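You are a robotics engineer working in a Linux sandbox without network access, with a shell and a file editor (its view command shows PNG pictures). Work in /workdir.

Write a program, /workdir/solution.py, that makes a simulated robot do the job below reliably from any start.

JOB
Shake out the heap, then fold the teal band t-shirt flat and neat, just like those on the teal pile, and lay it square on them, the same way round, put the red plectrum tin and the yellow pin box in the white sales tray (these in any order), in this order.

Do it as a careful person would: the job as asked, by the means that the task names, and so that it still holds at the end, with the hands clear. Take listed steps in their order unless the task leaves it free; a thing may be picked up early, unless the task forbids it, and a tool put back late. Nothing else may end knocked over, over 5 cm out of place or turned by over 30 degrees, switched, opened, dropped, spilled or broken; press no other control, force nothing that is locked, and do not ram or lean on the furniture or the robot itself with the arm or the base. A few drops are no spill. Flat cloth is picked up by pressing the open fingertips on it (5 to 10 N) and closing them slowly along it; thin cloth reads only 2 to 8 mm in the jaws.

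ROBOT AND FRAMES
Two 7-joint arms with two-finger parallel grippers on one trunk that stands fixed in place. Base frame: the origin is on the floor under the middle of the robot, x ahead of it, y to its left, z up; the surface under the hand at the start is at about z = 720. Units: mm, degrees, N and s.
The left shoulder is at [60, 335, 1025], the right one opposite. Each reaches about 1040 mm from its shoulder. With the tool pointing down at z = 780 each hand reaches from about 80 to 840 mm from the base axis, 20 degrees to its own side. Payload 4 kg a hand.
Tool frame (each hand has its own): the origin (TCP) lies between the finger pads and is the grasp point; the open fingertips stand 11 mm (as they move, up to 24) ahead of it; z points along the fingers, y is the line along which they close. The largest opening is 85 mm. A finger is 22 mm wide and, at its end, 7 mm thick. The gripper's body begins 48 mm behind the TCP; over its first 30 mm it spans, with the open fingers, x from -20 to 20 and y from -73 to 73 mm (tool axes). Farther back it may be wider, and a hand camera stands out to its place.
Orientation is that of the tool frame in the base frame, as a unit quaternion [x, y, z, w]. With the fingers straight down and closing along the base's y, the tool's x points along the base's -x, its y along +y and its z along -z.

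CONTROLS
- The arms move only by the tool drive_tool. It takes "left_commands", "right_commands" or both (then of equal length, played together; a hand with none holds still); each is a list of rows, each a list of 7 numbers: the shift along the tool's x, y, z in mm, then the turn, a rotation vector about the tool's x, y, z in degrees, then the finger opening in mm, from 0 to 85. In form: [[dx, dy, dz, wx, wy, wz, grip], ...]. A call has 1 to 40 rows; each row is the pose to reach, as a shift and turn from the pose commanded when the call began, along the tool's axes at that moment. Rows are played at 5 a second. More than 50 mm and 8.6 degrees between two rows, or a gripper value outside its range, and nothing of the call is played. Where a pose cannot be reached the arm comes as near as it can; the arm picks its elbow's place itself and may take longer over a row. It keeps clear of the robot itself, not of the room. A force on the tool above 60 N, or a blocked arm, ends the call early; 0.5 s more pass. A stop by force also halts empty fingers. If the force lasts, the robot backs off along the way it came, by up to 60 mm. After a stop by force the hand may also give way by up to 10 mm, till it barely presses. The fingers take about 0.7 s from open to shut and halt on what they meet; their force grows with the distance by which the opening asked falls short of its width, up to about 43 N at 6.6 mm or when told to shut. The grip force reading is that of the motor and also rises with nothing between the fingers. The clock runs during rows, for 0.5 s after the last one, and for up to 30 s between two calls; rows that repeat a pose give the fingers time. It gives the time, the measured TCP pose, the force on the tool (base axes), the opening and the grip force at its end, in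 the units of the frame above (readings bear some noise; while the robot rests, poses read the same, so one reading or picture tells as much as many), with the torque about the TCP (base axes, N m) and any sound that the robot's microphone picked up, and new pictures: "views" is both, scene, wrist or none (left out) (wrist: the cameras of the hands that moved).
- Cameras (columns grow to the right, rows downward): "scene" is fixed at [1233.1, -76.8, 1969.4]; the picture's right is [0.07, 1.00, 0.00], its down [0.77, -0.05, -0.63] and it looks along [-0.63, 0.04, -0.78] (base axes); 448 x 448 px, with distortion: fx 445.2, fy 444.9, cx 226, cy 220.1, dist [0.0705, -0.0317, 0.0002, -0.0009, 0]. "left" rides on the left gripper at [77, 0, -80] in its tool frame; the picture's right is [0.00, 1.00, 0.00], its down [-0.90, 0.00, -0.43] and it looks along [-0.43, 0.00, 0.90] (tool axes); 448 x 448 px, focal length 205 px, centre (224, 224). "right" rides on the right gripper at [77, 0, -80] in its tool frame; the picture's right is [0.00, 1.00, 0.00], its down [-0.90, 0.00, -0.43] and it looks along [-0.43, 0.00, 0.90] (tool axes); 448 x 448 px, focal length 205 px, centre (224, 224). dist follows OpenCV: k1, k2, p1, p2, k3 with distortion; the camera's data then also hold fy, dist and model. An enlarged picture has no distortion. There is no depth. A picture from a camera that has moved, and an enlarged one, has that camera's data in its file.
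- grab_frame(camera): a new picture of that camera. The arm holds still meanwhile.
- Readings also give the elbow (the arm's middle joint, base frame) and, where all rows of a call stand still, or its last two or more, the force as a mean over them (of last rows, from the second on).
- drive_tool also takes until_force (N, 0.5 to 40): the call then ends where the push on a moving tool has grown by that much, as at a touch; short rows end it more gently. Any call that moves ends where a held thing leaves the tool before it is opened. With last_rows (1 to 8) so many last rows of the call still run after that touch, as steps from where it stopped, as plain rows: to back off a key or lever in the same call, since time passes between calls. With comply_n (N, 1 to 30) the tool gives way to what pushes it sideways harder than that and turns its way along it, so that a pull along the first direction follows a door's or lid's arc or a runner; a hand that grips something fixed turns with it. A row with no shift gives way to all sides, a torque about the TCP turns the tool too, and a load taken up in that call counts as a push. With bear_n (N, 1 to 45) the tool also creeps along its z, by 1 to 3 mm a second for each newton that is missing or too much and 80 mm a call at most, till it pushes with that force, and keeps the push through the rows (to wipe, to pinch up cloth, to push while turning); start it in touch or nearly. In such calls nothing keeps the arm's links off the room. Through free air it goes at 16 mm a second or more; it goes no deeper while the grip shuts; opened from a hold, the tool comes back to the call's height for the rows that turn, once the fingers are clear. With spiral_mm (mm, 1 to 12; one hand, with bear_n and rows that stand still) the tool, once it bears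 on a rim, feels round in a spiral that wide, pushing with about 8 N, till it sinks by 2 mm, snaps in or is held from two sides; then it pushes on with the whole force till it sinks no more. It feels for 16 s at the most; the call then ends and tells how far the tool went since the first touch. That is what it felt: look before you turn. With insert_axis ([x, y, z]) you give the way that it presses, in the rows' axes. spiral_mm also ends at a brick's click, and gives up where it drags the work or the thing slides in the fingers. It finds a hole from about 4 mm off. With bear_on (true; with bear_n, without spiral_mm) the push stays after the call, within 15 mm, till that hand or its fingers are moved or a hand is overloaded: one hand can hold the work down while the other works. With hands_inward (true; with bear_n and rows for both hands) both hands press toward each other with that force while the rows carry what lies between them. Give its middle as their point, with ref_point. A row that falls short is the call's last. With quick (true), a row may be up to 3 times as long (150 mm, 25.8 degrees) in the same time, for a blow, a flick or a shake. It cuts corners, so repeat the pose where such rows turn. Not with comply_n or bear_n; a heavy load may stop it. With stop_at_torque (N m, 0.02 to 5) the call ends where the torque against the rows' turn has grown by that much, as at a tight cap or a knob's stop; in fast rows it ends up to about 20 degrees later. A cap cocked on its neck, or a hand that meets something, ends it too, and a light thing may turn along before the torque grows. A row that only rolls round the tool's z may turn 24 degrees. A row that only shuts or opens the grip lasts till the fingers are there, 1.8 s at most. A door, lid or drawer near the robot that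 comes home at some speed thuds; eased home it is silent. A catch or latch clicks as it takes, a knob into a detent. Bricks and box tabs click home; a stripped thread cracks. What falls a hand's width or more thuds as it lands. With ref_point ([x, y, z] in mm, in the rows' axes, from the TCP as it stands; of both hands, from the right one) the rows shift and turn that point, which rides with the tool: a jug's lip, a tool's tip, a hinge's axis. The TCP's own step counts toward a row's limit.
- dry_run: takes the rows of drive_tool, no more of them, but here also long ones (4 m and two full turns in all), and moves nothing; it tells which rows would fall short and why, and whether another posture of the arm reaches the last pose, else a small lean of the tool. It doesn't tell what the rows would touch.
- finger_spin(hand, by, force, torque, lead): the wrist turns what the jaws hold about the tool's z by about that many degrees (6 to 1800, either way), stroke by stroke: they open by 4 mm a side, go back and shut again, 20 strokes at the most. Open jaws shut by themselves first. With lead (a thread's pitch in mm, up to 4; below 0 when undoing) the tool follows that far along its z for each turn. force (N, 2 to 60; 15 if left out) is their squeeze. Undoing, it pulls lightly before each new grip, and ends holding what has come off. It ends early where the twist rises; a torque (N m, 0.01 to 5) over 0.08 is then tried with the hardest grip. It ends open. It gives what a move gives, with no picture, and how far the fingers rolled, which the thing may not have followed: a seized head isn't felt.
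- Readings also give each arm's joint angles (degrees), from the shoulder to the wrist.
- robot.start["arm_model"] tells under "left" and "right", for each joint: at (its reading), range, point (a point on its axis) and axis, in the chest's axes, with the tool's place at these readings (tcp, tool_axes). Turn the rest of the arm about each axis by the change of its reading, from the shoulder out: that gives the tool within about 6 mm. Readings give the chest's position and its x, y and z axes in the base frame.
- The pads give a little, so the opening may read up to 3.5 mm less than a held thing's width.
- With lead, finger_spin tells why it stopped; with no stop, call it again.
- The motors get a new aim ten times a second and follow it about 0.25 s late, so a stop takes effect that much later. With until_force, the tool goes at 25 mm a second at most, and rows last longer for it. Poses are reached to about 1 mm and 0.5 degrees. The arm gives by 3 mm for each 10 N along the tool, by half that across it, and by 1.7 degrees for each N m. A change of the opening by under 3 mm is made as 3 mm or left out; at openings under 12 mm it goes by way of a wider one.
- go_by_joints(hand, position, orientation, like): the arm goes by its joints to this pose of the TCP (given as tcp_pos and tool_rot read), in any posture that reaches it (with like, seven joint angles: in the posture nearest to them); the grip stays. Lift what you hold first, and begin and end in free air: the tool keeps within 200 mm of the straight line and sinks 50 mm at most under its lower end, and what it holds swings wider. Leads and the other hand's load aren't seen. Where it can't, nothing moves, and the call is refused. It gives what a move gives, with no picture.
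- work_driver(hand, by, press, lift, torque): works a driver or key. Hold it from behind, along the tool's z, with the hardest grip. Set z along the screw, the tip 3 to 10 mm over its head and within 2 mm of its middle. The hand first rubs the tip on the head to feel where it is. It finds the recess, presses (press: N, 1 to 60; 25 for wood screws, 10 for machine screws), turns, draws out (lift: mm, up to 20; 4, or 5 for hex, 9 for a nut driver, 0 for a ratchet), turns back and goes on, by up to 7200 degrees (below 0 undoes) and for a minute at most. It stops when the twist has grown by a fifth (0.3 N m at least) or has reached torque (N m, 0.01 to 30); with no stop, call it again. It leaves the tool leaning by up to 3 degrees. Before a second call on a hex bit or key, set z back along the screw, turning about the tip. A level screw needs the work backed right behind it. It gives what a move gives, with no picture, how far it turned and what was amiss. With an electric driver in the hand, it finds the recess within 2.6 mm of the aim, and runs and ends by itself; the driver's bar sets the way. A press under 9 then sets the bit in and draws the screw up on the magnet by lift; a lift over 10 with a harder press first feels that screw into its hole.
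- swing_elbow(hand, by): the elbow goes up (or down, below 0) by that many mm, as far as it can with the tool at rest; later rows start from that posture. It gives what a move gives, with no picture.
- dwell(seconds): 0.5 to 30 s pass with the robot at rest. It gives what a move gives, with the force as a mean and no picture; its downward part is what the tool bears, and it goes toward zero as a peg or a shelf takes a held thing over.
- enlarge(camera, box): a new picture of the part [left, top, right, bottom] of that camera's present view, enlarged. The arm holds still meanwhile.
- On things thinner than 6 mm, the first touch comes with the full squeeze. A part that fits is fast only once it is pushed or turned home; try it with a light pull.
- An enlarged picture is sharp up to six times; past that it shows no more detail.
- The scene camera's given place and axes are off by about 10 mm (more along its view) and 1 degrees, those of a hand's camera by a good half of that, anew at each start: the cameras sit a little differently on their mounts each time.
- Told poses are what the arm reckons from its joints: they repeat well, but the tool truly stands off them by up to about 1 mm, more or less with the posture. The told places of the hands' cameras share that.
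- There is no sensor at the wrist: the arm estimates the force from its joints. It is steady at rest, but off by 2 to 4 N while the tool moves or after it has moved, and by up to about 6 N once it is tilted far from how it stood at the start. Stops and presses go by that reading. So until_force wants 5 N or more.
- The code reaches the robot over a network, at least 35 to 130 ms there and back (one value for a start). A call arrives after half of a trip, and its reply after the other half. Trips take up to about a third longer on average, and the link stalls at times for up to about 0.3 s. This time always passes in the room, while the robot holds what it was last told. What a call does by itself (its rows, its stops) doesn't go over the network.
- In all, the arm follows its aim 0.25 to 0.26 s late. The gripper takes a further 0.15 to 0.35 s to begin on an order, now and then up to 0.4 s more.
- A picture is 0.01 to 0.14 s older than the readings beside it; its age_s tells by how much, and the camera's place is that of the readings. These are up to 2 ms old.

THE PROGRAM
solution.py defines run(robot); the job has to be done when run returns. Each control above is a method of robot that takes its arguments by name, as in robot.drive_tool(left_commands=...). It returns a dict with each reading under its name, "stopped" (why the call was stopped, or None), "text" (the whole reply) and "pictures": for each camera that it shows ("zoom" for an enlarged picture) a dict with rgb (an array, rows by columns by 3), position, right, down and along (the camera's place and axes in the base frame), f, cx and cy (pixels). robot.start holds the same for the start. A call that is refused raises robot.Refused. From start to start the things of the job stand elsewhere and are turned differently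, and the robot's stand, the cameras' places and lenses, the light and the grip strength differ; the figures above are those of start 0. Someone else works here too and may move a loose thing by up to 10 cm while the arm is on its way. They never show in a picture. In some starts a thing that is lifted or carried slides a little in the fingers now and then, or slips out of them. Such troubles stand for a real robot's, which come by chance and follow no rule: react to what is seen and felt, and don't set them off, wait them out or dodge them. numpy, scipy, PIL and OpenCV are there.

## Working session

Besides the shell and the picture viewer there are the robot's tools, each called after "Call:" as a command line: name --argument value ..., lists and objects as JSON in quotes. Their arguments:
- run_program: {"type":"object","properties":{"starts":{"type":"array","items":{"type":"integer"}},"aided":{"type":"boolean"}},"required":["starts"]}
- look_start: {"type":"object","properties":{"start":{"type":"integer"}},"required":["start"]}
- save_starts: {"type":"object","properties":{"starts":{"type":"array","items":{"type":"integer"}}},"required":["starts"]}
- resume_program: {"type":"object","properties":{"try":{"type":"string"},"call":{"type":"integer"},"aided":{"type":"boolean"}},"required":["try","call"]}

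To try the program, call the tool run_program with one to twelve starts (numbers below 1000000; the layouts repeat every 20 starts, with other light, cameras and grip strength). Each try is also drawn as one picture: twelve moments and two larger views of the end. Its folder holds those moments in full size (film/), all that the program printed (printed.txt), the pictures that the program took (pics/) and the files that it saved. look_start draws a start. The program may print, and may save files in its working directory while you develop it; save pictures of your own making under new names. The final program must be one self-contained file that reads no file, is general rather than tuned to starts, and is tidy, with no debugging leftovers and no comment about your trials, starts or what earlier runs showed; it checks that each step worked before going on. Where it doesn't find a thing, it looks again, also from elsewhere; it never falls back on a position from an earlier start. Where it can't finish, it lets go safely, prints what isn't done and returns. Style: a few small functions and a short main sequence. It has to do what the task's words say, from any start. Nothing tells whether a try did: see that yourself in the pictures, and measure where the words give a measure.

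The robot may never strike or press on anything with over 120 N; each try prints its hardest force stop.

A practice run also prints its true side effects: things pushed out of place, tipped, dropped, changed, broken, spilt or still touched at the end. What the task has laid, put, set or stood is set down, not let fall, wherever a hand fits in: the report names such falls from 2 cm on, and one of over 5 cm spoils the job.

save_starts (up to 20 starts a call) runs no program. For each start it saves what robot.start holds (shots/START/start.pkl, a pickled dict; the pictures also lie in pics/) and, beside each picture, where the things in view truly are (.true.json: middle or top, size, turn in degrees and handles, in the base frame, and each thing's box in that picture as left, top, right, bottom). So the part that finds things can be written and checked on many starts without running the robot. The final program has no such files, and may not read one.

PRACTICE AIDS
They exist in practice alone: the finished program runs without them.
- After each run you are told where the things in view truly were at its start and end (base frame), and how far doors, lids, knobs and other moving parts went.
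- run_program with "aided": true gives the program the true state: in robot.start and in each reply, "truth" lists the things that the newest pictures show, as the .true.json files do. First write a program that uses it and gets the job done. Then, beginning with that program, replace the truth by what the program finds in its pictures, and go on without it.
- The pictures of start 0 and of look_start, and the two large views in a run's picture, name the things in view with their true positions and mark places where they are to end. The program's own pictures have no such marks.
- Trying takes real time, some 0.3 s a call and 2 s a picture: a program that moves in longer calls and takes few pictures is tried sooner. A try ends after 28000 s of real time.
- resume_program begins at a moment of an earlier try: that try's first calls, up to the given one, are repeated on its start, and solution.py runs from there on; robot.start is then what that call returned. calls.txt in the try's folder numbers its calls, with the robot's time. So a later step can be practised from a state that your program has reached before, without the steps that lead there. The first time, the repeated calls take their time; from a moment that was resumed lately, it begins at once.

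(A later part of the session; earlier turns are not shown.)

Call:
run_program --starts '[0,5,7,9,2,18]' --aided true

```text
start 0: the program ran to its end; ended at 49 s after 33 calls; force stops 0; side effects: none; picture: runs/007_start0/film.png
truly, at the start (base frame, mm): teal band t-shirt middle [496.0, 383.0, 751.0], its own corners (two of the hem, then the upper outer ends) [[521.0, 320.0, 722.0], [497.0, 374.0, 721.0], [577.0, 446.0, 721.0], [444.0, 307.0, 721.0]], the middle of its top edge [472.0, 482.0, 722.0], 20% lying open; red plectrum tin middle [440.0, -403.0, 758.0], turned -90.0 degrees; tray top [446.0, -507.0, 752.0], turned -90.0 degrees; yellow pin box middle [443.0, -335.0, 759.0], turned -90.0 degrees; folded teal t-shirt middle [610.0, -447.0, 800.0], turned -90.0 degrees; folded teal t-shirt middle [617.0, -441.0, 779.0], turned -89.0 degrees; folded teal t-shirt middle [610.0, -450.0, 758.0], turned -92.0 degrees; black merch board middle [564.0, -446.0, 734.0], turned -90.0 degrees; white sales tray middle [446.0, -507.0, 756.0], turned -90.0 degrees; blue lead plug middle [670.0, 247.0, 727.0], turned -178.0 degrees; blue lead plug middle [740.0, 247.0, 727.0], turned -1.0 degrees; blue jack lead middle [706.0, 400.0, 724.0]; red lead plug middle [820.0, 247.0, 727.0], turned -1.0 degrees
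truly, at the end (base frame, mm): teal band t-shirt middle [487.0, 83.0, 743.0], its own corners (two of the hem, then the upper outer ends) [[509.0, 2.0, 734.0], [501.0, 12.0, 730.0], [475.0, 67.0, 721.0], [473.0, -66.0, 721.0]], the middle of its top edge [431.0, 20.0, 731.0], 24% lying open; red plectrum tin middle [440.0, -403.0, 758.0], turned -90.0 degrees; tray top [446.0, -507.0, 752.0], turned -90.0 degrees; yellow pin box middle [443.0, -335.0, 759.0], turned -90.0 degrees; folded teal t-shirt middle [610.0, -447.0, 800.0], turned -90.0 degrees; folded teal t-shirt middle [617.0, -441.0, 779.0], turned -89.0 degrees
the right hand holds no cloth

start 5: the program ran to its end; ended at 47 s after 30 calls; force stops 0; side effects: none; picture: runs/007_start5/film.png
truly, at the start (base frame, mm): teal band t-shirt middle [669.0, 402.0, 751.0], its own corners (two of the hem, then the upper outer ends) [[669.0, 334.0, 722.0], [667.0, 393.0, 721.0], [768.0, 433.0, 721.0], [593.0, 350.0, 721.0]], the middle of its top edge [681.0, 502.0, 722.0], 21% lying open; red plectrum tin middle [672.0, -451.0, 758.0], turned -93.0 degrees; tray top [674.0, -555.0, 752.0], turned -93.0 degrees; yellow pin box middle [678.0, -383.0, 759.0], turned -93.0 degrees; white sales tray middle [674.0, -555.0, 756.0], turned -93.0 degrees
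truly, at the end (base frame, mm): teal band t-shirt middle [690.0, 46.0, 740.0], its own corners (two of the hem, then the upper outer ends) [[734.0, -11.0, 733.0], [728.0, 45.0, 734.0], [713.0, 0.0, 721.0], [665.0, -109.0, 721.0]], the middle of its top edge [628.0, -29.0, 730.0], 25% lying open; red plectrum tin middle [672.0, -451.0, 758.0], turned -93.0 degrees; tray top [674.0, -555.0, 752.0], turned -93.0 degrees; yellow pin box middle [678.0, -383.0, 759.0], turned -93.0 degrees
the right hand holds no cloth

start 7: the program ran to its end; ended at 165 s after 76 calls; force stops 0; side effects: none; picture: runs/007_start7/film.png
truly, at the start (base frame, mm): teal band t-shirt middle [388.0, 468.0, 751.0], its own corners (two of the hem, then the upper outer ends) [[390.0, 400.0, 722.0], [386.0, 459.0, 721.0], [486.0, 501.0, 721.0], [313.0, 414.0, 721.0]], the middle of its top edge [398.0, 568.0, 722.0], 21% lying open; red plectrum tin middle [387.0, -318.0, 758.0], turned -101.0 degrees; tray top [375.0, -422.0, 752.0], turned -101.0 degrees; yellow pin box middle [402.0, -252.0, 759.0], turned -101.0 degrees; folded teal t-shirt middle [546.0, -391.0, 800.0], turned -100.0 degrees; folded teal t-shirt middle [552.0, -395.0, 779.0], turned -99.0 degrees; folded teal t-shirt middle [545.0, -399.0, 758.0], turned -102.0 degrees; black merch board middle [502.0, -382.0, 734.0], turned -101.0 degrees; blue lead plug middle [570.0, 347.0, 727.0], turned -178.0 degrees; white sales tray middle [375.0, -422.0, 756.0], turned -101.0 degrees; blue lead plug middle [640.0, 347.0, 727.0], turned -1.0 degrees; red lead plug middle [720.0, 347.0, 727.0], turned -1.0 degrees; red lead plug middle [780.0, 347.0, 727.0], turned -178.0 degrees; blue jack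 lead middle [606.0, 500.0, 724.0]
truly, at the end (base frame, mm): teal band t-shirt middle [519.0, 29.0, 733.0], its own corners (two of the hem, then the upper outer ends) [[364.0, -138.0, 722.0], [339.0, 18.0, 740.0], [601.0, 69.0, 736.0], [620.0, 41.0, 751.0]], the middle of its top edge [699.0, 42.0, 722.0], 41% lying open; red plectrum tin middle [387.0, -318.0, 758.0], turned -101.0 degrees; tray top [375.0, -422.0, 752.0], turned -101.0 degrees; yellow pin box middle [402.0, -252.0, 759.0], turned -101.0 degrees
the right hand holds no cloth

start 9: the program ran to its end; ended at 69 s after 38 calls; force stops 0; side effects: none; picture: runs/007_start9/film.png
truly, at the start (base frame, mm): teal band t-shirt middle [371.0, 114.0, 751.0], its own corners (two of the hem, then the upper outer ends) [[374.0, 46.0, 722.0], [369.0, 105.0, 721.0], [469.0, 148.0, 721.0], [297.0, 59.0, 721.0]], the middle of its top edge [380.0, 214.0, 722.0], 20% lying open; red plectrum tin middle [378.0, -721.0, 758.0], turned -74.0 degrees; tray top [414.0, -818.0, 752.0], turned -74.0 degrees; yellow pin box middle [361.0, -654.0, 759.0], turned -74.0 degrees; folded teal t-shirt middle [553.0, -714.0, 800.0], turned -73.0 degrees; folded teal t-shirt middle [558.0, -706.0, 779.0], turned -72.0 degrees; blue lead plug middle [570.0, -53.0, 727.0], turned -178.0 degrees; folded teal t-shirt middle [554.0, -712.0, 758.0], turned -75.0 degrees; black merch board middle [509.0, -726.0, 734.0], turned -74.0 degrees; blue lead plug middle [640.0, -53.0, 727.0], turned -1.0 degrees; white sales tray middle [414.0, -818.0, 756.0], turned -74.0 degrees; blue jack lead middle [606.0, 100.0, 724.0]; red lead plug middle [720.0, -53.0, 727.0], turned -1.0 degrees
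truly, at the end (base frame, mm): teal band t-shirt middle [419.0, -252.0, 735.0], its own corners (two of the hem, then the upper outer ends) [[436.0, -310.0, 722.0], [455.0, -46.0, 722.0], [398.0, -109.0, 721.0], [386.0, -481.0, 737.0]], the middle of its top edge [354.0, -276.0, 731.0], 43% lying open; red plectrum tin middle [378.0, -721.0, 758.0], turned -74.0 degrees; tray top [414.0, -818.0, 752.0], turned -74.0 degrees; yellow pin box middle [361.0, -654.0, 759.0], turned -74.0 degrees; folded teal t-shirt middle [553.0, -714.0, 800.0], turned -73.0 degrees; folded teal t-shirt middle [558.0, -706.0, 779.0], turned -72.0 degrees; blue lead plug middle [570.0, -53.0, 727.0], turned -178.0 degrees; folded teal t-shirt middle [554.0, -712.0, 758.0], turned -75.0 degrees
the left hand holds no cloth

start 2: the program ran to its end; ended at 53 s after 33 calls; force stops 0; side effects: none; picture: runs/007_start2/film.png
truly, at the start (base frame, mm): teal band t-shirt middle [577.0, 356.0, 751.0], its own corners (two of the hem, then the upper outer ends) [[584.0, 289.0, 722.0], [576.0, 347.0, 721.0], [673.0, 397.0, 721.0], [506.0, 297.0, 721.0]], the middle of its top edge [579.0, 457.0, 722.0], 21% lying open; red plectrum tin middle [591.0, -409.0, 758.0], turned -100.0 degrees; tray top [580.0, -512.0, 752.0], turned -100.0 degrees; yellow pin box middle [605.0, -342.0, 759.0], turned -100.0 degrees; white sales tray middle [580.0, -512.0, 756.0], turned -100.0 degrees; blue lead plug middle [770.0, 247.0, 727.0], turned -178.0 degrees; folded teal t-shirt middle [751.0, -479.0, 800.0], turned -99.0 degrees; black merch board middle [707.0, -471.0, 734.0], turned -100.0 degrees
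truly, at the end (base frame, mm): teal band t-shirt middle [598.0, 58.0, 739.0], its own corners (two of the hem, then the upper outer ends) [[643.0, -4.0, 738.0], [635.0, 51.0, 735.0], [578.0, 15.0, 721.0], [570.0, -104.0, 721.0]], the middle of its top edge [531.0, -17.0, 735.0], 26% lying open; red plectrum tin middle [591.0, -409.0, 758.0], turned -100.0 degrees; tray top [580.0, -512.0, 752.0], turned -100.0 degrees; yellow pin box middle [605.0, -342.0, 759.0], turned -100.0 degrees; folded teal t-shirt middle [751.0, -479.0, 800.0], turned -99.0 degrees
the right hand holds no cloth

start 18: the program ran to its end; ended at 48 s after 30 calls; force stops 0; side effects: none; picture: runs/007_start18/film.png
truly, at the start (base frame, mm): teal band t-shirt middle [327.0, 638.0, 751.0], its own corners (two of the hem, then the upper outer ends) [[326.0, 571.0, 722.0], [325.0, 629.0, 721.0], [427.0, 667.0, 721.0], [250.0, 588.0, 721.0]], the middle of its top edge [342.0, 738.0, 722.0], 20% lying open; red plectrum tin middle [308.0, -187.0, 758.0], turned -96.0 degrees; tray top [304.0, -292.0, 752.0], turned -96.0 degrees; yellow pin box middle [318.0, -120.0, 759.0], turned -96.0 degrees; folded teal t-shirt middle [473.0, -248.0, 800.0], turned -96.0 degrees; folded teal t-shirt middle [478.0, -248.0, 779.0], turned -95.0 degrees; folded teal t-shirt middle [472.0, -256.0, 758.0], turned -98.0 degrees; black merch board middle [428.0, -243.0, 734.0], turned -96.0 degrees; blue lead plug middle [520.0, 497.0, 727.0], turned -178.0 degrees; white sales tray middle [304.0, -292.0, 756.0], turned -96.0 degrees; blue lead plug middle [590.0, 497.0, 727.0], turned -1.0 degrees; blue jack lead middle [556.0, 650.0, 724.0]; red lead plug middle [670.0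, 497.0, 727.0], turned -1.0 degrees
truly, at the end (base frame, mm): teal band t-shirt middle [342.0, 265.0, 740.0], its own corners (two of the hem, then the upper outer ends) [[377.0, 195.0, 723.0], [411.0, 216.0, 722.0], [307.0, 203.0, 721.0], [339.0, 104.0, 721.0]], the middle of its top edge [293.0, 189.0, 727.0], 26% lying open; red plectrum tin middle [308.0, -187.0, 758.0], turned -96.0 degrees; tray top [304.0, -292.0, 752.0], turned -96.0 degrees; yellow pin box middle [318.0, -120.0, 759.0], turned -96.0 degrees; folded teal t-shirt middle [473.0, -248.0, 800.0], turned -96.0 degrees; folded teal t-shirt middle [478.0, -248.0, 779.0], turned -95.0 degrees
the right hand holds no cloth
```

```bash
cd /workdir; cut -c1-260 runs/007_start7/log.txt; for s in 0 5; do echo; tail -n 14 runs/007_start$s/log.txt | cut -c1-260; done
```

```text
{'hem': 0, 'sleeve': 1, 'inset': 25, 'width': 60}
#1 t=2.1 real=3 n=6 l [276.5, 518.6, 1070.6] F[2.8, 0.2, -2.1] o=85.3 q=[-75, -7, -14, 111, -18, 73, 133] r [423.0, -474.6, 1069.1] F[0.3, -0.6, 0.4] o=85.3 q=[-74, 10, -48, 97, -7, 68, 112]
#2 enlarge left [[390.0, 400.0, 722.0], [386.0, 459.0, 721.0], [486.0, 501.0, 721.0], [313.0, 414.0, 721.0]] [398.0, 568.0, 722.0] 0.21 827.0
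#3 enlarge right [[390.0, 400.0, 722.0], [386.0, 459.0, 721.0], [486.0, 501.0, 721.0], [313.0, 414.0, 721.0]] [398.0, 568.0, 722.0] 0.21 827.0
#4 t=6.6 real=11 n=10 l [431.6, 406.2, 1028.5] F[-0.2, 0.8, -1.3] o=85.3 q=[-140, -51, -76, 91, -41, 98, -52] r [544.7, -322.8, 1029.3] F[-0.5, -1.0, 0.6] o=85.3 q=[43, 46, 81, 73, -36, 95, -68]
#5 enlarge left [[390.0, 400.0, 722.0], [386.0, 459.0, 721.0], [486.0, 501.0, 721.0], [313.0, 414.0, 721.0]] [398.0, 568.0, 722.0] 0.21 827.0
#6 enlarge right [[390.0, 400.0, 722.0], [386.0, 459.0, 721.0], [486.0, 501.0, 721.0], [313.0, 414.0, 721.0]] [398.0, 568.0, 722.0] 0.21 827.0
#7 t=8.3 real=15 n=5 l [332.9, 355.4, 1049.2] F[0.7, -0.3, -1.8] o=85.3 q=[-84, -28, -64, 113, -12, 70, 2] r [432.6, -300.2, 1069.3] F[-1.1, 1.0, -0.5] o=85.3 q=[71, 7, 60, 101, 11, 70, -22]
#8 enlarge left [[390.0, 400.0, 722.0], [386.0, 459.0, 721.0], [486.0, 501.0, 721.0], [313.0, 414.0, 721.0]] [398.0, 568.0, 722.0] 0.21 827.0
#9 enlarge right [[390.0, 400.0, 722.0], [386.0, 459.0, 721.0], [486.0, 501.0, 721.0], [313.0, 414.0, 721.0]] [398.0, 568.0, 722.0] 0.21 827.0
#10 t=10.1 real=19 n=4 l [400.4, 174.8, 1160.8] F[-0.2, 0.3, -1.5] o=85.3 q=[-85, -14, -75, 89, -32, 88, 0] r [442.3, -111.0, 1160.0] F[0.0, 0.2, 1.1] o=85.3 q=[56, 10, 47, 80, -25, 85, -1]
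#11 enlarge left [[390.0, 400.0, 722.0], [386.0, 459.0, 721.0], [486.0, 501.0, 721.0], [313.0, 414.0, 721.0]] [398.0, 568.0, 722.0] 0.21 827.0
#12 enlarge right [[390.0, 400.0, 722.0], [386.0, 459.0, 721.0], [486.0, 501.0, 721.0], [313.0, 414.0, 721.0]] [398.0, 568.0, 722.0] 0.21 827.0
#13 grab_frame left [[390.0, 400.0, 722.0], [386.0, 459.0, 721.0], [486.0, 501.0, 721.0], [313.0, 414.0, 721.0]] [398.0, 568.0, 722.0] 0.21 827.0
#14 grab_frame right [[390.0, 400.0, 722.0], [386.0, 459.0, 721.0], [486.0, 501.0, 721.0], [313.0, 414.0, 721.0]] [398.0, 568.0, 722.0] 0.21 827.0
#15 t=12.5 real=25 n=5 l [448.2, 36.7, 773.0] F[0.2, 2.2, 0.4] o=0.0 q=[-111, -60, -117, 97, -60, 63, 3] r [435.2, -454.4, 1123.0] F[-0.6, 0.2, 0.8] o=85.3 q=[36, 7, 64, 89, -8, 80, 10]
#16 t=14.7 real=29 n=16 l [448.1, 35.9, 743.6] F[0.3, 2.2, 1.2] o=0.0 q=[-111, -63, -119, 97, -63, 61, 5] stopped in row 8 (left hand): the force on the tool changed by as much as was asked; the commanded pose now lies on the row's line, as far along as the to
table 719.5780507594325 [274.27879767  36.97818855] [ 0.99997091 -0.00762768] work [309.20150269  26.71151069] {'left': array([ 3.60846143, -1.29007767,  0.33905504, -0.21994467,  0.47360546,
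        0.01058238]), 'right': array([-6.0751419 , -3.96331931,  0.18037997,  0.24774905, -0.44239721,
       -0.0254413 ])}
#17 t=17.5 real=34 n=6 l [314.3, 469.2, 1010.6] F[1.3, 1.9, -2.1] o=85.3 q=[-108, -8, -65, 116, -14, 63, 49]
#18 enlarge left [[390.0, 400.0, 722.0], [386.0, 459.0, 721.0], [486.0, 501.0, 721.0], [313.0, 414.0, 721.0]] [398.0, 568.0, 722.0] 0.21 827.0
#19 t=22.0 real=68 n=8 l [389.2, 470.0, 798.4] F[0.5, 1.4, -1.8] o=4.9 q=[-52, 38, -41, 121, 43, 37, -19]
#20 t=25.4 real=101 n=10 l [407.9, -7.9, 1103.4] F[0.1, 2.4, -1.7] o=4.9 q=[10, 33, -65, 69, 31, 91, -24] r [434.7, -453.7, 1123.4] F[0.6, -0.9, 0.5] o=85.3 q=[37, 7, 64, 89, -8, 80, 10]
#21 t=28.8 real=129 n=10 l [407.9, -8.3, 1102.9] F[1.4, 0.6, -2.5] o=4.9 q=[10, 33, -65, 69, 31, 91, -24]
#22 t=31.9 real=161 n=9 l [411.7, 245.7, 768.5] F[-0.4, -0.2, -1.0] o=4.9 q=[-15, 43, -40, 122, 52, 34, -50]
#23 t=34.8 real=189 n=6 r [341.9, 4.2, 1037.8] F[0.7, -1.5, 0.7] o=85.3 q=[77, 16, 31, 91, -4, 70, -46]
#24 enlarge right [[432.0, 62.0, 755.0], [459.0, 99.0, 742.0], [408.0, 90.0, 721.0], [346.0, 15.0, 721.0]] [378.0, 69.0, 731.0] 0.23 776.0
#25 t=37.0 real=211 n=6 r [354.2, 29.3, 758.8] F[-1.6, -0.7, 0.8] o=36.8 q=[34, 47, -26, 102, 31, 38, 10]
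#26 t=39.1 real=236 n=8 r [355.0, 28.4, 747.5] F[-0.9, -1.7, 5.2] o=2.0 q=[34, 48, -25, 102, 32, 37, 10]
#27 t=41.9 real=263 n=4 l [412.2, 246.3, 849.1] F[1.8, 0.5, -1.5] o=35.7 q=[-24, 35, -53, 118, 39, 46, -39]
#28 t=44.5 real=292 n=10 l [434.9, 454.2, 1123.0] F[0.2, 0.6, -1.3] o=84.7 q=[-70, 13, -64, 86, 13, 81, -11] r [403.5, 258.3, 1295.0] F[-0.3, -0.6, -2.4] o=1.7 q=[50, 32, -29, 31, 22, 81, -6]
#29 t=47.8 real=314 n=10 r [402.6, 258.5, 1294.9] F[0.6, -1.3, -0.4] o=1.7 q=[49, 32, -31, 33, 23, 79, -7]
#30 t=51.8 real=345 n=13 r [407.7, -155.8, 771.0] F[-0.2, 0.4, 0.7] o=1.7 q=[16, 38, -14, 117, 20, 28, -18]
#31 t=53.2 real=357 n=4 l [345.6, 246.6, 1038.1] F[0.4, 1.2, -2.3] o=84.7 q=[-65, -15, -66, 112, -14, 67, 4]
#32 enlarge left [[353.0, 134.0, 731.0], [460.0, 223.0, 722.0], [429.0, 301.0, 728.0], [399.0, -150.0, 739.0]] [375.0, 93.0, 760.0] 0.43 761.0
#33 t=56.9 real=391 n=6 l [444.8, 284.7, 757.7] F[0.3, 0.3, -1.7] o=36.0 q=[-27, 51, -50, 117, 60, 43, 23]
#34 t=59.1 real=412 n=8 l [445.8, 285.7, 746.8] F[-0.1, 3.0, 6.5] o=2.3 q=[-26, 52, -48, 117, 62, 42, 21]
#35 t=62.6 real=442 n=8 l [325.9, 251.7, 1138.7] F[-0.2, 1.7, -2.8] o=2.3 q=[-114, 26, -136, 106, 5, 73, -22] r [323.9, -198.5, 1141.3] F[-0.8, 0.8, -0.2] o=1.7 q=[-9, -12, -12, 103, -22, 81, -1]
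#36 t=66.8 real=472 n=10 l [325.4, 251.3, 1138.6] F[1.3, 1.8, -1.5] o=2.3 q=[-114, 26, -136, 106, 5, 73, -22] r [322.9, -199.8, 1141.8] F[-1.3, 0.0, 1.7] o=1.7 q=[-11, -13, -13, 103, -22, 81, 0]
#37 t=71.3 real=496 n=11 l [680.0, 246.1, 803.5] F[0.1, -0.9, -1.3] o=2.3 q=[-18, 63, -43, 63, 26, 62, -17] r [676.7, -199.0, 801.8] F[-0.2, -0.4, 1.0] o=1.7 q=[0, 57, -12, 64, -6, 58, -3]
#38 t=74.1 real=507 n=4 l [680.3, 245.8, 880.8] F[0.3, 0.0, -2.3] o=36.5 q=[-17, 58, -44, 58, 22, 72, -16] r [677.2, -199.8, 880.4] F[0.6, -1.4, -1.0] o=36.5 q=[0, 52, -12, 60, -6, 68, -5]
#39 t=76.6 real=510 n=5 l [442.8, 167.7, 1140.0] F[1.3, 1.0, -2.2] o=85.3 q=[-40, 12, -62, 86, -4, 75, -20] r [442.7, -117.0, 1141.7] F[0.4, -1.1, -0.2] o=85.3 q=[8, 7, -13, 85, -14, 75, -19]
#40 enlarge left [[394.0, -132.0, 728.0], [385.0, 178.0, 722.0], [675.0, 257.0, 724.0], [656.0, -199.0, 729.0]] [596.0, 28.0, 731.0] 0.75 762.0
#41 enlarge right [[394.0, -132.0, 728.0], [385.0, 178.0, 722.0], [675.0, 257.0, 724.0], [656.0, -199.0, 729.0]] [596.0, 28.0, 731.0] 0.75 762.0
likeness 1.01 print False hem [389.  22.] 2
{'collar': [41.0, 41.0, 32.0, 16.0, 41.0, 39.0, 31.0, 15.0], 'sides': [-6.0, -4.0, -2.0, -4.0, -2.0, 2.0], 'hem': [73.0, 73.0, 71.0, 69.0, 73.0, 74.0, 74.0, 77.0], 'sleeves': [-27.0, 3.0, 29.0, -26.0, -3.0, 30.0]}
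#42 t=79.3 real=521 n=5 l [399.2, 156.4, 752.1] F[1.0, 0.5, -0.7] o=36.0 q=[8, 42, -27, 119, 40, 28, -67] r [407.5, -112.5, 751.1] F[0.0, 0.3, 0.3] o=35.7 q=[27, 41, -6, 114, 9, 26, -38]
#43 t=81.5 real=537 n=8 l [399.8, 154.2, 746.4] F[-1.0, -1.5, 7.1] o=3.5 q=[9, 43, -26, 119, 41, 27, -67] r [407.5, -109.5, 746.9] F[-1.6, 1.2, 7.3] o=6.1 q=[28, 42, -6, 114, 9, 25, -38]
#44 t=89.3 real=585 n=30 l [317.3, 158.0, 748.8] F[1.1, -2.4, 0.6] o=3.5 q=[41, 38, -11, 138, 91, 22, -138] r [312.4, -106.8, 749.1] F[-0.7, 4.3, 4.4] o=4.1 q=[85, 43, 35, 140, 29, -7, -90]
#45 t=92.7 real=602 n=5 l [277.6, 159.6, 828.7] F[0.7, 0.1, -2.7] o=36.5 q=[26, 25, -37, 138, 57, 37, -111] r [271.9, -108.6, 827.0] F[-1.5, 1.2, 1.1] o=36.0 q=[96, 25, 38, 140, 20, 14, -82]
#46 t=95.6 real=606 n=6 l [443.7, 170.0, 1139.8] F[0.7, -0.7, -2.8] o=85.3 q=[-49, 28, -92, 86, 18, 78, -40] r [440.2, -117.1, 1142.1] F[-0.6, -1.2, 1.7] o=84.7 q=[34, 6, 18, 86, -18, 76, -15]
#47 enlarge left [[278.0, -128.0, 722.0], [276.0, 184.0, 724.0], [584.0, 185.0, 724.0], [596.0, -135.0, 721.0]] [702.0, 27.0, 722.0] 0.95 750.0
#48 enlarge right [[278.0, -128.0, 722.0], [276.0, 184.0, 724.0], [584.0, 185.0, 724.0], [596.0, -135.0, 721.0]] [702.0, 27.0, 722.0] 0.95 750.0
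likeness 1.02 print False hem [279.  25.] 2
{'collar': [5.0, 8.0, -2.0, -0.0, 5.0, 4.0, -2.0, -0.0], 'sides': [-6.0, -6.0, -4.0, -6.0, -4.0, -1.0], 'hem': [-8.0, -8.0, -12.0, -12.0, -8.0, -8.0, -8.0, -8.0], 'sleeves': [17.0, 15.0, -9.0, 11.0, 11.0, -16.0]}
#49 t=98.4 real=612 n=5 l [290.0, 167.3, 750.5] F[0.9, 1.7, -2.3] o=36.0 q=[12, 39, -31, 137, 67, 21, -104] r [293.2, -108.9, 750.1] F[0.0, 0.6, -1.0] o=36.0 q=[47, 36, 5, 130, -13, 15, -28]
#50 t=101.1 real=624 n=8 l [290.2, 164.8, 746.4] F[0.2, -1.9, 8.6] o=7.2 q=[14, 40, -28, 137, 70, 18, -107] r [294.1, -107.0, 746.7] F[-1.4, 2.7, 8.7] o=5.2 q=[47, 37, 5, 130, -13, 14, -28]
#51 t=109.2 real=666 n=32 l [317.1, 163.7, 749.1] F[2.7, 0.3, 1.2] o=3.2 q=[20, 45, -39, 137, 88, 41, -134] r [311.7, -111.5, 748.4] F[0.9, 0.5, 6.3] o=4.3 q=[82, 43, 31, 140, -1, -6, -59]
#52 t=112.3 real=683 n=5 l [277.1, 164.8, 827.3] F[0.2, 2.2, -3.3] o=36.0 q=[16, 30, -51, 138, 64, 44, -119] r [272.3, -111.1, 827.1] F[0.5, 0.5, -0.2] o=36.8 q=[101, 28, 47, 140, 0, 14, -60]
#53 t=114.5 real=686 n=6 l [445.2, 167.5, 1141.3] F[-0.1, 1.3, -2.2] o=85.3 q=[-44, 38, -104, 85, 32, 84, -53] r [440.1, -117.0, 1141.4] F[-0.1, 0.6, -0.7] o=85.3 q=[51, 7, 38, 86, -20, 78, -12]
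#54 enlarge left [[285.0, -132.0, 722.0], [276.0, 178.0, 722.0], [591.0, 183.0, 724.0], [605.0, -134.0, 721.0]] [704.0, 27.0, 722.0] 0.95 743.0
#55 enlarge right [[285.0, -132.0, 722.0], [276.0, 178.0, 722.0], [591.0, 183.0, 724.0], [605.0, -134.0, 721.0]] [704.0, 27.0, 722.0] 0.95 743.0
likeness 1.02 print False hem [282.  18.] 3
{'collar': [7.0, 10.0, -3.0, 1.0, 7.0, 5.0, -1.0, -0.0], 'sides': [-6.0, -5.0, -1.0, -8.0, -5.0, -4.0], 'hem': [-10.0, -12.0, -15.0, -15.0, -10.0, -9.0, -7.0, -7.0], 'sleeves': [13.0, 12.0, 1.0, 9.0, 14.0, -18.0]}
#56 t=118.7 real=696 n=9 l [618.4, 200.9, 750.9] F[-0.2, 0.4, -1.0] o=36.5 q=[-18, 81, -80, 77, 79, 83, 32] r [434.3, -452.7, 1123.6] F[0.8, -0.2, -0.1] o=85.3 q=[31, 6, 56, 89, -6, 79, 8]
#57 t=120.8 real=713 n=8 l [618.7, 200.5, 747.8] F[-1.3, 2.0, 7.8] o=6.4 q=[-17, 82, -80, 76, 79, 82, 32]
#58 t=123.0 real=732 n=8 l [618.3, 45.0, 754.7] F[-0.4, 1.5, 1.9] o=6.1 q=[2, 82, -79, 62, 78, 84, 27]
#59 t=125.9 real=752 n=5 l [618.3, -5.8, 832.8] F[0.4, 0.3, -1.5] o=29.9 q=[10, 77, -82, 51, 75, 92, 29]
#60 t=130.4 real=764 n=12 l [437.1, 453.6, 1124.9] F[0.5, 0.6, -3.4] o=85.3 q=[-76, 21, -82, 85, 23, 84, -22] r [615.3, -159.5, 749.5] F[-0.1, -1.7, 0.0] o=36.5 q=[27, 56, 19, 77, -20, 51, 87]
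#61 t=132.6 real=780 n=8 r [617.4, -159.7, 748.8] F[-0.5, -1.1, 7.5] o=4.3 q=[26, 56, 18, 76, -20, 51, 87]
#62 t=134.8 real=800 n=8 r [617.2, 3.5, 759.1] F[-1.0, -2.5, 11.2] o=4.3 q=[38, 63, 19, 57, -20, 63, 70]
#63 t=138.4 real=832 n=5 r [614.3, 54.8, 829.2] F[-0.8, -0.1, -2.1] o=30.4 q=[41, 62, 19, 44, -17, 76, 63]
#64 t=141.4 real=839 n=6 l [444.0, 169.7, 1140.8] F[1.1, 0.0, -1.1] o=85.3 q=[-48, 22, -84, 85, 11, 76, -33] r [442.4, -116.0, 1144.2] F[-0.1, 0.2, -0.8] o=85.3 q=[61, 8, 50, 86, -23, 79, -9]
#65 enlarge left [[345.0, -115.0, 723.0], [328.0, 179.0, 722.0], [603.0, 70.0, 736.0], [623.0, 51.0, 755.0]] [699.0, 41.0, 722.0] 0.47 775.0
#66 enlarge right [[345.0, -115.0, 723.0], [328.0, 179.0, 722.0], [603.0, 70.0, 736.0], [623.0, 51.0, 755.0]] [699.0, 41.0, 722.0] 0.47 775.0
#67 t=145.1 real=848 n=8 l [343.2, 157.7, 751.1] F[0.1, 1.8, -0.9] o=36.0 q=[8, 42, -32, 127, 53, 25, -84] r [435.9, -453.6, 1123.0] F[-1.2, 0.6, 0.0] o=85.3 q=[43, 10, 73, 89, -11, 81, 14]
#68 t=147.3 real=859 n=8 l [343.7, 156.1, 746.4] F[0.3, -1.0, 8.8] o=4.3 q=[10, 42, -30, 128, 55, 24, -85]
#69 t=149.4 real=872 n=8 l [344.4, 79.4, 751.6] F[0.6, 2.9, 3.4] o=4.3 q=[17, 45, -34, 118, 48, 32, -87]
#70 t=152.2 real=889 n=5 l [343.5, 27.1, 829.1] F[0.3, 1.8, -2.1] o=29.9 q=[18, 40, -44, 108, 37, 47, -82]
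#71 t=156.1 real=907 n=10 l [436.2, 453.5, 1123.3] F[0.2, 0.9, -2.5] o=84.7 q=[-60, 9, -49, 86, 8, 80, -7] r [441.4, -74.5, 750.3] F[-0.9, -0.1, -1.1] o=36.8 q=[58, 49, 38, 105, -44, 41, 5]
#72 t=158.3 real=925 n=8 r [441.5, -73.1, 748.2] F[-1.5, 1.2, 6.3] o=0.0 q=[58, 49, 37, 105, -45, 41, 5]
TROUBLE the right hand holds no cloth
#73 t=161.7 real=944 n=2 l [431.3, 453.1, 1221.2] F[0.1, -0.2, -2.1] o=60.0 q=[-68, -4, -44, 81, -5, 81, 6] r [441.9, -74.2, 843.9] F[0.3, -0.3, 0.0] o=60.0 q=[63, 40, 46, 101, -35, 54, -3]
#74 t=164.4 real=947 n=4 l [443.2, 167.7, 1142.5] F[-0.4, 1.0, -1.1] o=84.7 q=[-41, 13, -64, 85, -4, 76, -20] r [441.2, -117.5, 1141.4] F[-0.7, 1.5, -0.5] o=84.7 q=[64, 8, 54, 87, -24, 79, -8]
#75 enlarge left [[364.0, -138.0, 722.0], [339.0, 18.0, 740.0], [601.0, 69.0, 736.0], [620.0, 41.0, 751.0]] [699.0, 42.0, 722.0] 0.41 771.0
#76 enlarge right [[364.0, -138.0, 722.0], [339.0, 18.0, 740.0], [601.0, 69.0, 736.0], [620.0, 41.0, 751.0]] [699.0, 42.0, 722.0] 0.41 771.0

#21 t=26.9 real=127 n=10 l [505.3, -80.4, 1102.2] F[-1.1, -0.5, -0.1] o=4.0 q=[57, 40, 39, 44, -26, 95, 12]
#22 t=29.3 real=165 n=9 l [509.2, 173.6, 768.1] F[-1.1, -0.3, 0.4] o=4.0 q=[41, 47, 34, 101, -38, 44, 33]
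#23 t=31.1 real=236 n=5 r [438.9, -63.7, 1038.5] F[-0.4, -0.9, -0.6] o=85.2 q=[22, 20, -23, 86, 13, 71, -48]
#24 enlarge right [[510.0, 4.0, 742.0], [502.0, 13.0, 737.0], [475.0, 67.0, 721.0], [474.0, -62.0, 722.0]] [431.0, 22.0, 734.0] 0.23 780.0
#25 t=33.3 real=260 n=6 r [479.6, -45.0, 759.8] F[-0.2, -0.7, 0.5] o=35.6 q=[3, 63, -58, 93, 60, 60, 17]
#26 t=35.5 real=279 n=8 r [480.0, -45.3, 746.1] F[-2.3, -2.5, 7.8] o=0.8 q=[4, 64, -56, 93, 61, 59, 17]
#27 t=37.4 real=294 n=4 l [509.0, 173.3, 849.0] F[-0.4, -0.9, 0.2] o=36.0 q=[44, 40, 40, 98, -31, 54, 28]
#28 t=40.8 real=303 n=10 l [436.7, 452.4, 1124.7] F[-0.6, 0.5, 0.5] o=85.2 q=[41, 8, 69, 88, -9, 81, 11] r [502.1, 184.7, 1295.5] F[-0.6, -0.5, 0.0] o=0.0 q=[32, 36, -61, 33, 48, 84, -14]
#29 t=43.6 real=307 n=10 r [502.0, 184.6, 1295.2] F[1.1, -0.4, -0.1] o=0.0 q=[32, 36, -60, 33, 46, 83, -14]
TROUBLE the right hand holds no cloth
#30 t=46.2 real=310 n=2 l [431.5, 450.9, 1223.1] F[-1.3, 0.5, -1.3] o=60.4 q=[48, -10, 53, 83, 12, 82, -10] r [499.8, 181.7, 1391.3] F[-0.2, -0.8, 0.1] o=60.4 q=[30, 30, -61, 32, 46, 77, -13]
#31 t=49.0 real=314 n=6 l [571.3, 99.1, 1144.0] F[0.3, 0.8, -1.3] o=85.2 q=[40, 29, 46, 60, -39, 91, -1] r [568.2, -187.1, 1141.5] F[0.5, 0.1, -0.8] o=85.2 q=[-27, 34, -66, 63, 19, 84, -31]
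#32 enlarge left [[509.0, 2.0, 734.0], [501.0, 12.0, 730.0], [475.0, 67.0, 721.0], [473.0, -66.0, 721.0]] [431.0, 20.0, 731.0] 0.24 780.0
#33 enlarge right [[509.0, 2.0, 734.0], [501.0, 12.0, 730.0], [475.0, 67.0, 721.0], [473.0, -66.0, 721.0]] [431.0, 20.0, 731.0] 0.24 780.0

#18 enlarge left [[669.0, 334.0, 722.0], [667.0, 393.0, 721.0], [768.0, 433.0, 721.0], [593.0, 350.0, 721.0]] [681.0, 502.0, 722.0] 0.21 826.0
#19 t=25.9 real=76 n=8 l [673.7, 405.1, 798.2] F[0.7, -0.9, 0.0] o=4.0 q=[-18, 58, -24, 64, 23, 63, -8]
#20 t=29.6 real=114 n=10 l [691.6, -104.3, 1101.4] F[-1.3, -0.1, -1.1] o=4.0 q=[26, 48, -32, 34, 29, 71, -9] r [440.3, -452.8, 1125.6] F[0.5, 3.0, 1.8] o=85.2 q=[-30, 6, -14, 86, 2, 80, -1]
#21 t=32.2 real=136 n=10 l [691.4, -103.2, 1100.9] F[0.7, -1.2, -0.2] o=4.0 q=[25, 48, -33, 34, 29, 71, -9]
#22 t=34.8 real=165 n=9 l [703.6, 144.3, 770.5] F[0.6, 0.2, 0.3] o=4.0 q=[7, 68, -28, 48, 28, 69, -12]
#23 t=36.7 real=183 n=5 r [634.7, -95.5, 1036.9] F[-0.6, 3.6, -0.1] o=85.2 q=[14, 42, -23, 49, 19, 85, -31]
#24 enlarge right [[734.0, -11.0, 734.0], [728.0, 46.0, 734.0], [713.0, 0.0, 721.0], [665.0, -109.0, 724.0]] [628.0, -27.0, 731.0] 0.25 777.0
#25 t=40.3 real=222 n=6 r [671.7, -91.7, 766.9] F[-0.2, 1.4, 2.2] o=36.0 q=[4, 72, -51, 52, 50, 73, 55]
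#26 t=42.5 real=246 n=8 r [671.5, -92.1, 754.7] F[-1.1, 1.2, 2.1] o=0.0 q=[4, 73, -50, 53, 50, 72, 55]
TROUBLE the right hand holds no cloth
#27 t=44.3 real=261 n=2 l [703.4, 143.7, 867.7] F[0.5, -0.9, -0.3] o=60.1 q=[8, 62, -28, 41, 25, 81, -9] r [671.4, -92.3, 853.5] F[0.6, 0.5, 0.8] o=59.5 q=[5, 66, -52, 48, 46, 82, 58]
#28 t=47.2 real=268 n=7 l [704.4, 77.4, 1121.1] F[0.2, -0.4, 0.6] o=84.8 q=[6, 48, -35, 28, 12, 88, -25] r [705.1, -220.5, 1138.3] F[2.2, 1.5, 1.5] o=85.2 q=[-10, 47, -46, 29, 18, 94, -15]
#29 enlarge left [[734.0, -11.0, 733.0], [728.0, 45.0, 734.0], [713.0, 0.0, 721.0], [665.0, -109.0, 721.0]] [628.0, -29.0, 730.0] 0.25 781.0
#30 enlarge right [[734.0, -11.0, 733.0], [728.0, 45.0, 734.0], [713.0, 0.0, 721.0], [665.0, -109.0, 721.0]] [628.0, -29.0, 730.0] 0.25 781.0
```

```bash
cd /workdir; rm -f v/b.png; python3 dev/vis.py v/b.png 3 1.5 runs/007_start7/pic{040,047,054,065,066,075}.pkl
```

```text
(no output)
```

View /workdir/v/b.png

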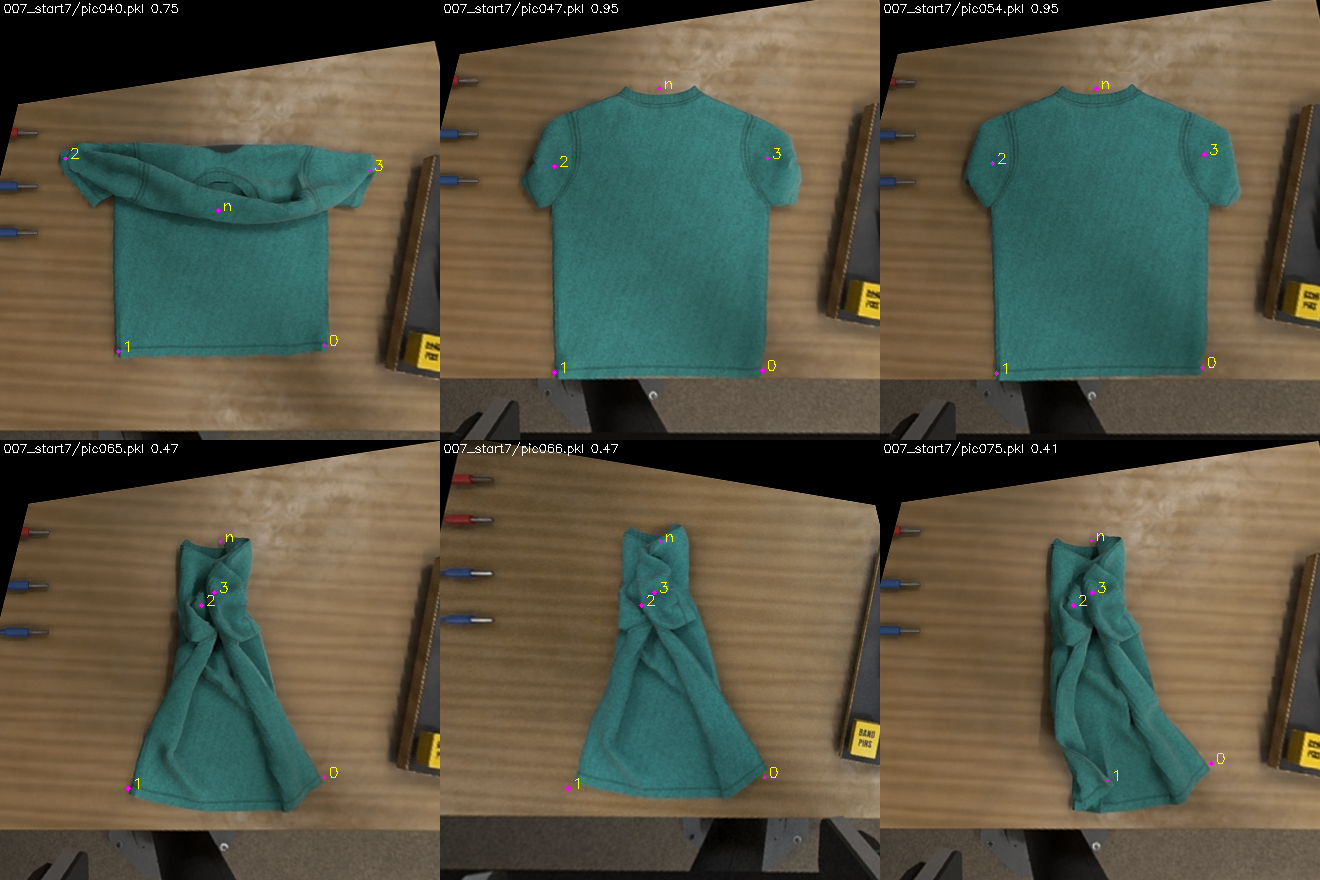

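```bash
cd /workdir; grep -n -A22 "def pinch" dev/e4.py dev/lib0.py | cut -c1-220 | head -60; grep -h -B1 "n=[0-9]* .*o=[2-9]\.[0-9] " runs/005_start0/log.txt | cut -c1-200 | head -8; for s in 2 18 9; do echo; grep -A3 "enlarge right" runs/007_start$s/log.txt | tail -n +14 | cut -c1-230 | head -14; done
```

```text
dev/e4.py:39:def pinch(A, spots, width=45, force=7):
dev/e4.py-40-    goals = {}
dev/e4.py-41-    for h, (q, d) in spots.items():
dev/e4.py-42-        yaw = A.easy_yaw(h, q, leftward(d)); way = -heading(yaw)
dev/e4.py-43-        lean = A.least_lean(h, at(q, 745), way, most=50)
dev/e4.py-44-        if lean is None:
dev/e4.py-45-            yaw = A.easy_yaw(h, q); lean = A.least_lean(h, at(q, 745), -heading(yaw), most=60)
dev/e4.py-46-        goals[h] = [Pose(at(q, 830), yaw, lean, width), Pose(at(q, 748), yaw, lean, width)]
dev/e4.py-47-    A.move({h: goals.get(h, [park(A, h)]) for h in HANDS})
dev/e4.py-48-    P = {h: A.pose(h) for h in spots}
dev/e4.py-49-    A.play({h: [Pose(p.place, p.yaw, p.lean, g) for g in (width, width, width * .66, width * .33, 0)] for h, p in P.items()}, bear_n=force)
dev/e4.py-50-def drag_lay(A, h, a, b, L):
dev/e4.py-51-    p = A.place(h); yaw = SIDE[h] * 180; top = TABLE + L + 40; d = unit(b - a)
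dev/e4.py-52-    mid = at(a + d * 60, top)
dev/e4.py-53-    A.move({h: [Pose(at(p, p[2] + 120), step=60), Pose(mid, yaw, step=80), Pose(), Pose()], OTHER[h]: [park(A, OTHER[h])]})
dev/e4.py-54-    A.robot.enlarge(camera="scene", box=[60, 100, 388, 428])
dev/e4.py-55-    A.move({h: [Pose(at(a + d * 60, TABLE + L * .85), step=60), Pose(at(b, 765), step=60)]})
dev/e4.py-56-def spread_lay(A, c, D, depth):
dev/e4.py-57-    P = lambda h, x, z, step=70: Pose(at(c + [x, SIDE[h] * D / 2], z), SIDE[h] * 180, np.array([0, -SIDE[h] * 15.]), step=step)
dev/e4.py-58-    A.move({h: [Pose(A.place(h) + [0, 0, 100], step=50), P(h, depth * .3, TABLE + depth + 50), Pose(), Pose()] for h in HANDS})
dev/e4.py-59-    A.robot.enlarge(camera="scene", box=[60, 100, 388, 428])
dev/e4.py-60-    A.move({h: [P(h, depth * .45, TABLE + depth + 10), P(h, depth * .3, TABLE + depth * .75, 60), P(h, -depth * .45, 760, 60)] for h in HANDS})
dev/e4.py-61-def run(robot):
variant 0 [556.  -21.5]
#1 t=4.8 real=19 n=16 l [496.3, 402.6, 800.1] F[0.7, 1.0, 0.3] o=4.4 q=[-2, 37, 11, 107, -12, 37, 20] r [436.7, -453.9, 1100.3] F[-0.3, -0.7, 0.3] o=85.2 q=[-13, 8, 7, 88, -1, 80, 20]
#2 t=7.8 real=43 n=11 l [555.4, -93.2, 1048.0] F[-0.5, -0.8, -1.5] o=4.4 q=[43, 49, 10, 32, -8, 95, -38] r [436.9, -454.3, 1100.3] F[0.1, -1.8, -0.2] o=85.2 q=[-13, 8, 7, 88, -1, 80, 20]
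#3 enlarge scene [[610.0, -103.0, 857.0], [580.0, -97.0, 915.0], [545.0, -10.0, 785.0], [619.0, -115.0, 757.0]] [490.0, -93.0, 780.0] 0.12 1048.0
#4 t=10.1 real=63 n=8 l [556.5, 148.3, 764.6] F[-1.6, -0.7, 0.6] o=4.4 q=[24, 48, 6, 89, -7, 43, -14]
--
#10 t=15.5 real=90 n=5 l [439.6, 454.9, 1097.7] F[-0.9, -0.6, -0.1] o=84.8 q=[-6, 9, 16, 88, -3, 80, 22] r [595.6, -96.7, 750.2] F[0.1, -0.9, -0.2] o=45.2 q=[35, 56, 23, 76, -25, 52, -70]
#11 t=23.0 real=172 n=5 r [597.1, -95.5, 746.1] F[1.1, -0.3, 6.8] o=4.4 q=[35, 57, 22, 76, -25, 51, -70]

--
#24 enlarge right [[642.0, -2.0, 740.0], [635.0, 53.0, 736.0], [578.0, 15.0, 721.0], [570.0, -100.0, 724.0]] [531.0, -12.0, 738.0] 0.26 778.0
#25 t=35.8 real=198 n=7 r [578.4, -88.0, 760.0] F[0.3, 0.5, -0.8] o=36.5 q=[0, 65, -52, 77, 53, 63, 42]
#26 t=38.0 real=219 n=8 r [578.1, -87.6, 747.3] F[0.1, -0.3, 1.9] o=1.3 q=[1, 66, -51, 78, 54, 61, 41]
#27 t=40.6 real=242 n=4 l [606.5, 150.3, 849.4] F[-0.9, 0.7, 0.4] o=35.5 q=[17, 46, -3, 74, 2, 60, -1]
--
#33 enlarge right [[643.0, -4.0, 738.0], [635.0, 51.0, 735.0], [578.0, 15.0, 721.0], [570.0, -104.0, 721.0]] [531.0, -17.0, 735.0] 0.26 773.0

--
#24 enlarge right [[376.0, 195.0, 726.0], [411.0, 216.0, 722.0], [307.0, 203.0, 721.0], [326.0, 107.0, 726.0]] [293.0, 191.0, 727.0] 0.26 778.0
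#25 t=41.4 real=239 n=6 r [327.4, 121.8, 759.2] F[0.0, 0.5, -0.8] o=36.7 q=[41, 54, -32, 89, 35, 48, 9]
#26 t=43.5 real=261 n=8 r [327.2, 121.5, 746.3] F[-0.5, -1.1, 3.6] o=0.0 q=[41, 55, -31, 89, 36, 46, 9]
TROUBLE the right hand holds no cloth
--
#30 enlarge right [[377.0, 195.0, 723.0], [411.0, 216.0, 722.0], [307.0, 203.0, 721.0], [339.0, 104.0, 721.0]] [293.0, 189.0, 727.0] 0.26 781.0

--
#24 enlarge right [[422.0, -251.0, 753.0], [464.0, -246.0, 739.0], [403.0, -229.0, 721.0], [333.0, -308.0, 728.0]] [363.0, -252.0, 723.0] 0.23 810.0
#25 t=39.8 real=201 n=6 r [337.7, -291.9, 759.7] F[0.5, -1.6, 1.6] o=36.4 q=[-4, 34, -15, 137, 38, 13, 41]
#26 t=42.5 real=228 n=8 r [338.5, -292.9, 747.9] F[-0.1, -0.5, -0.3] o=1.9 q=[-2, 36, -12, 137, 40, 10, 40]
#27 t=44.5 real=251 n=4 l [406.1, -85.0, 849.3] F[0.5, 0.3, 0.0] o=36.0 q=[62, 43, 20, 84, -16, 56, 13]
--
#38 enlarge right [[436.0, -310.0, 722.0], [455.0, -46.0, 722.0], [398.0, -109.0, 721.0], [386.0, -481.0, 737.0]] [354.0, -276.0, 731.0] 0.43 773.0
```

```bash
cd /workdir; rm -f v/b.png; python3 dev/vis.py v/b.png 3 1.2 runs/007_start{0,5,7,9,2,18}/pic024.pkl; python3 -c "
import cv2; im=cv2.imread('/workdir/v/b.png'); h=im.shape[0]//2; import numpy as np
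cv2.imwrite('/workdir/v/b.png', np.vstack([im[:h][130:420], im[h:][130:420]]))"
```

```text
(no output)
```

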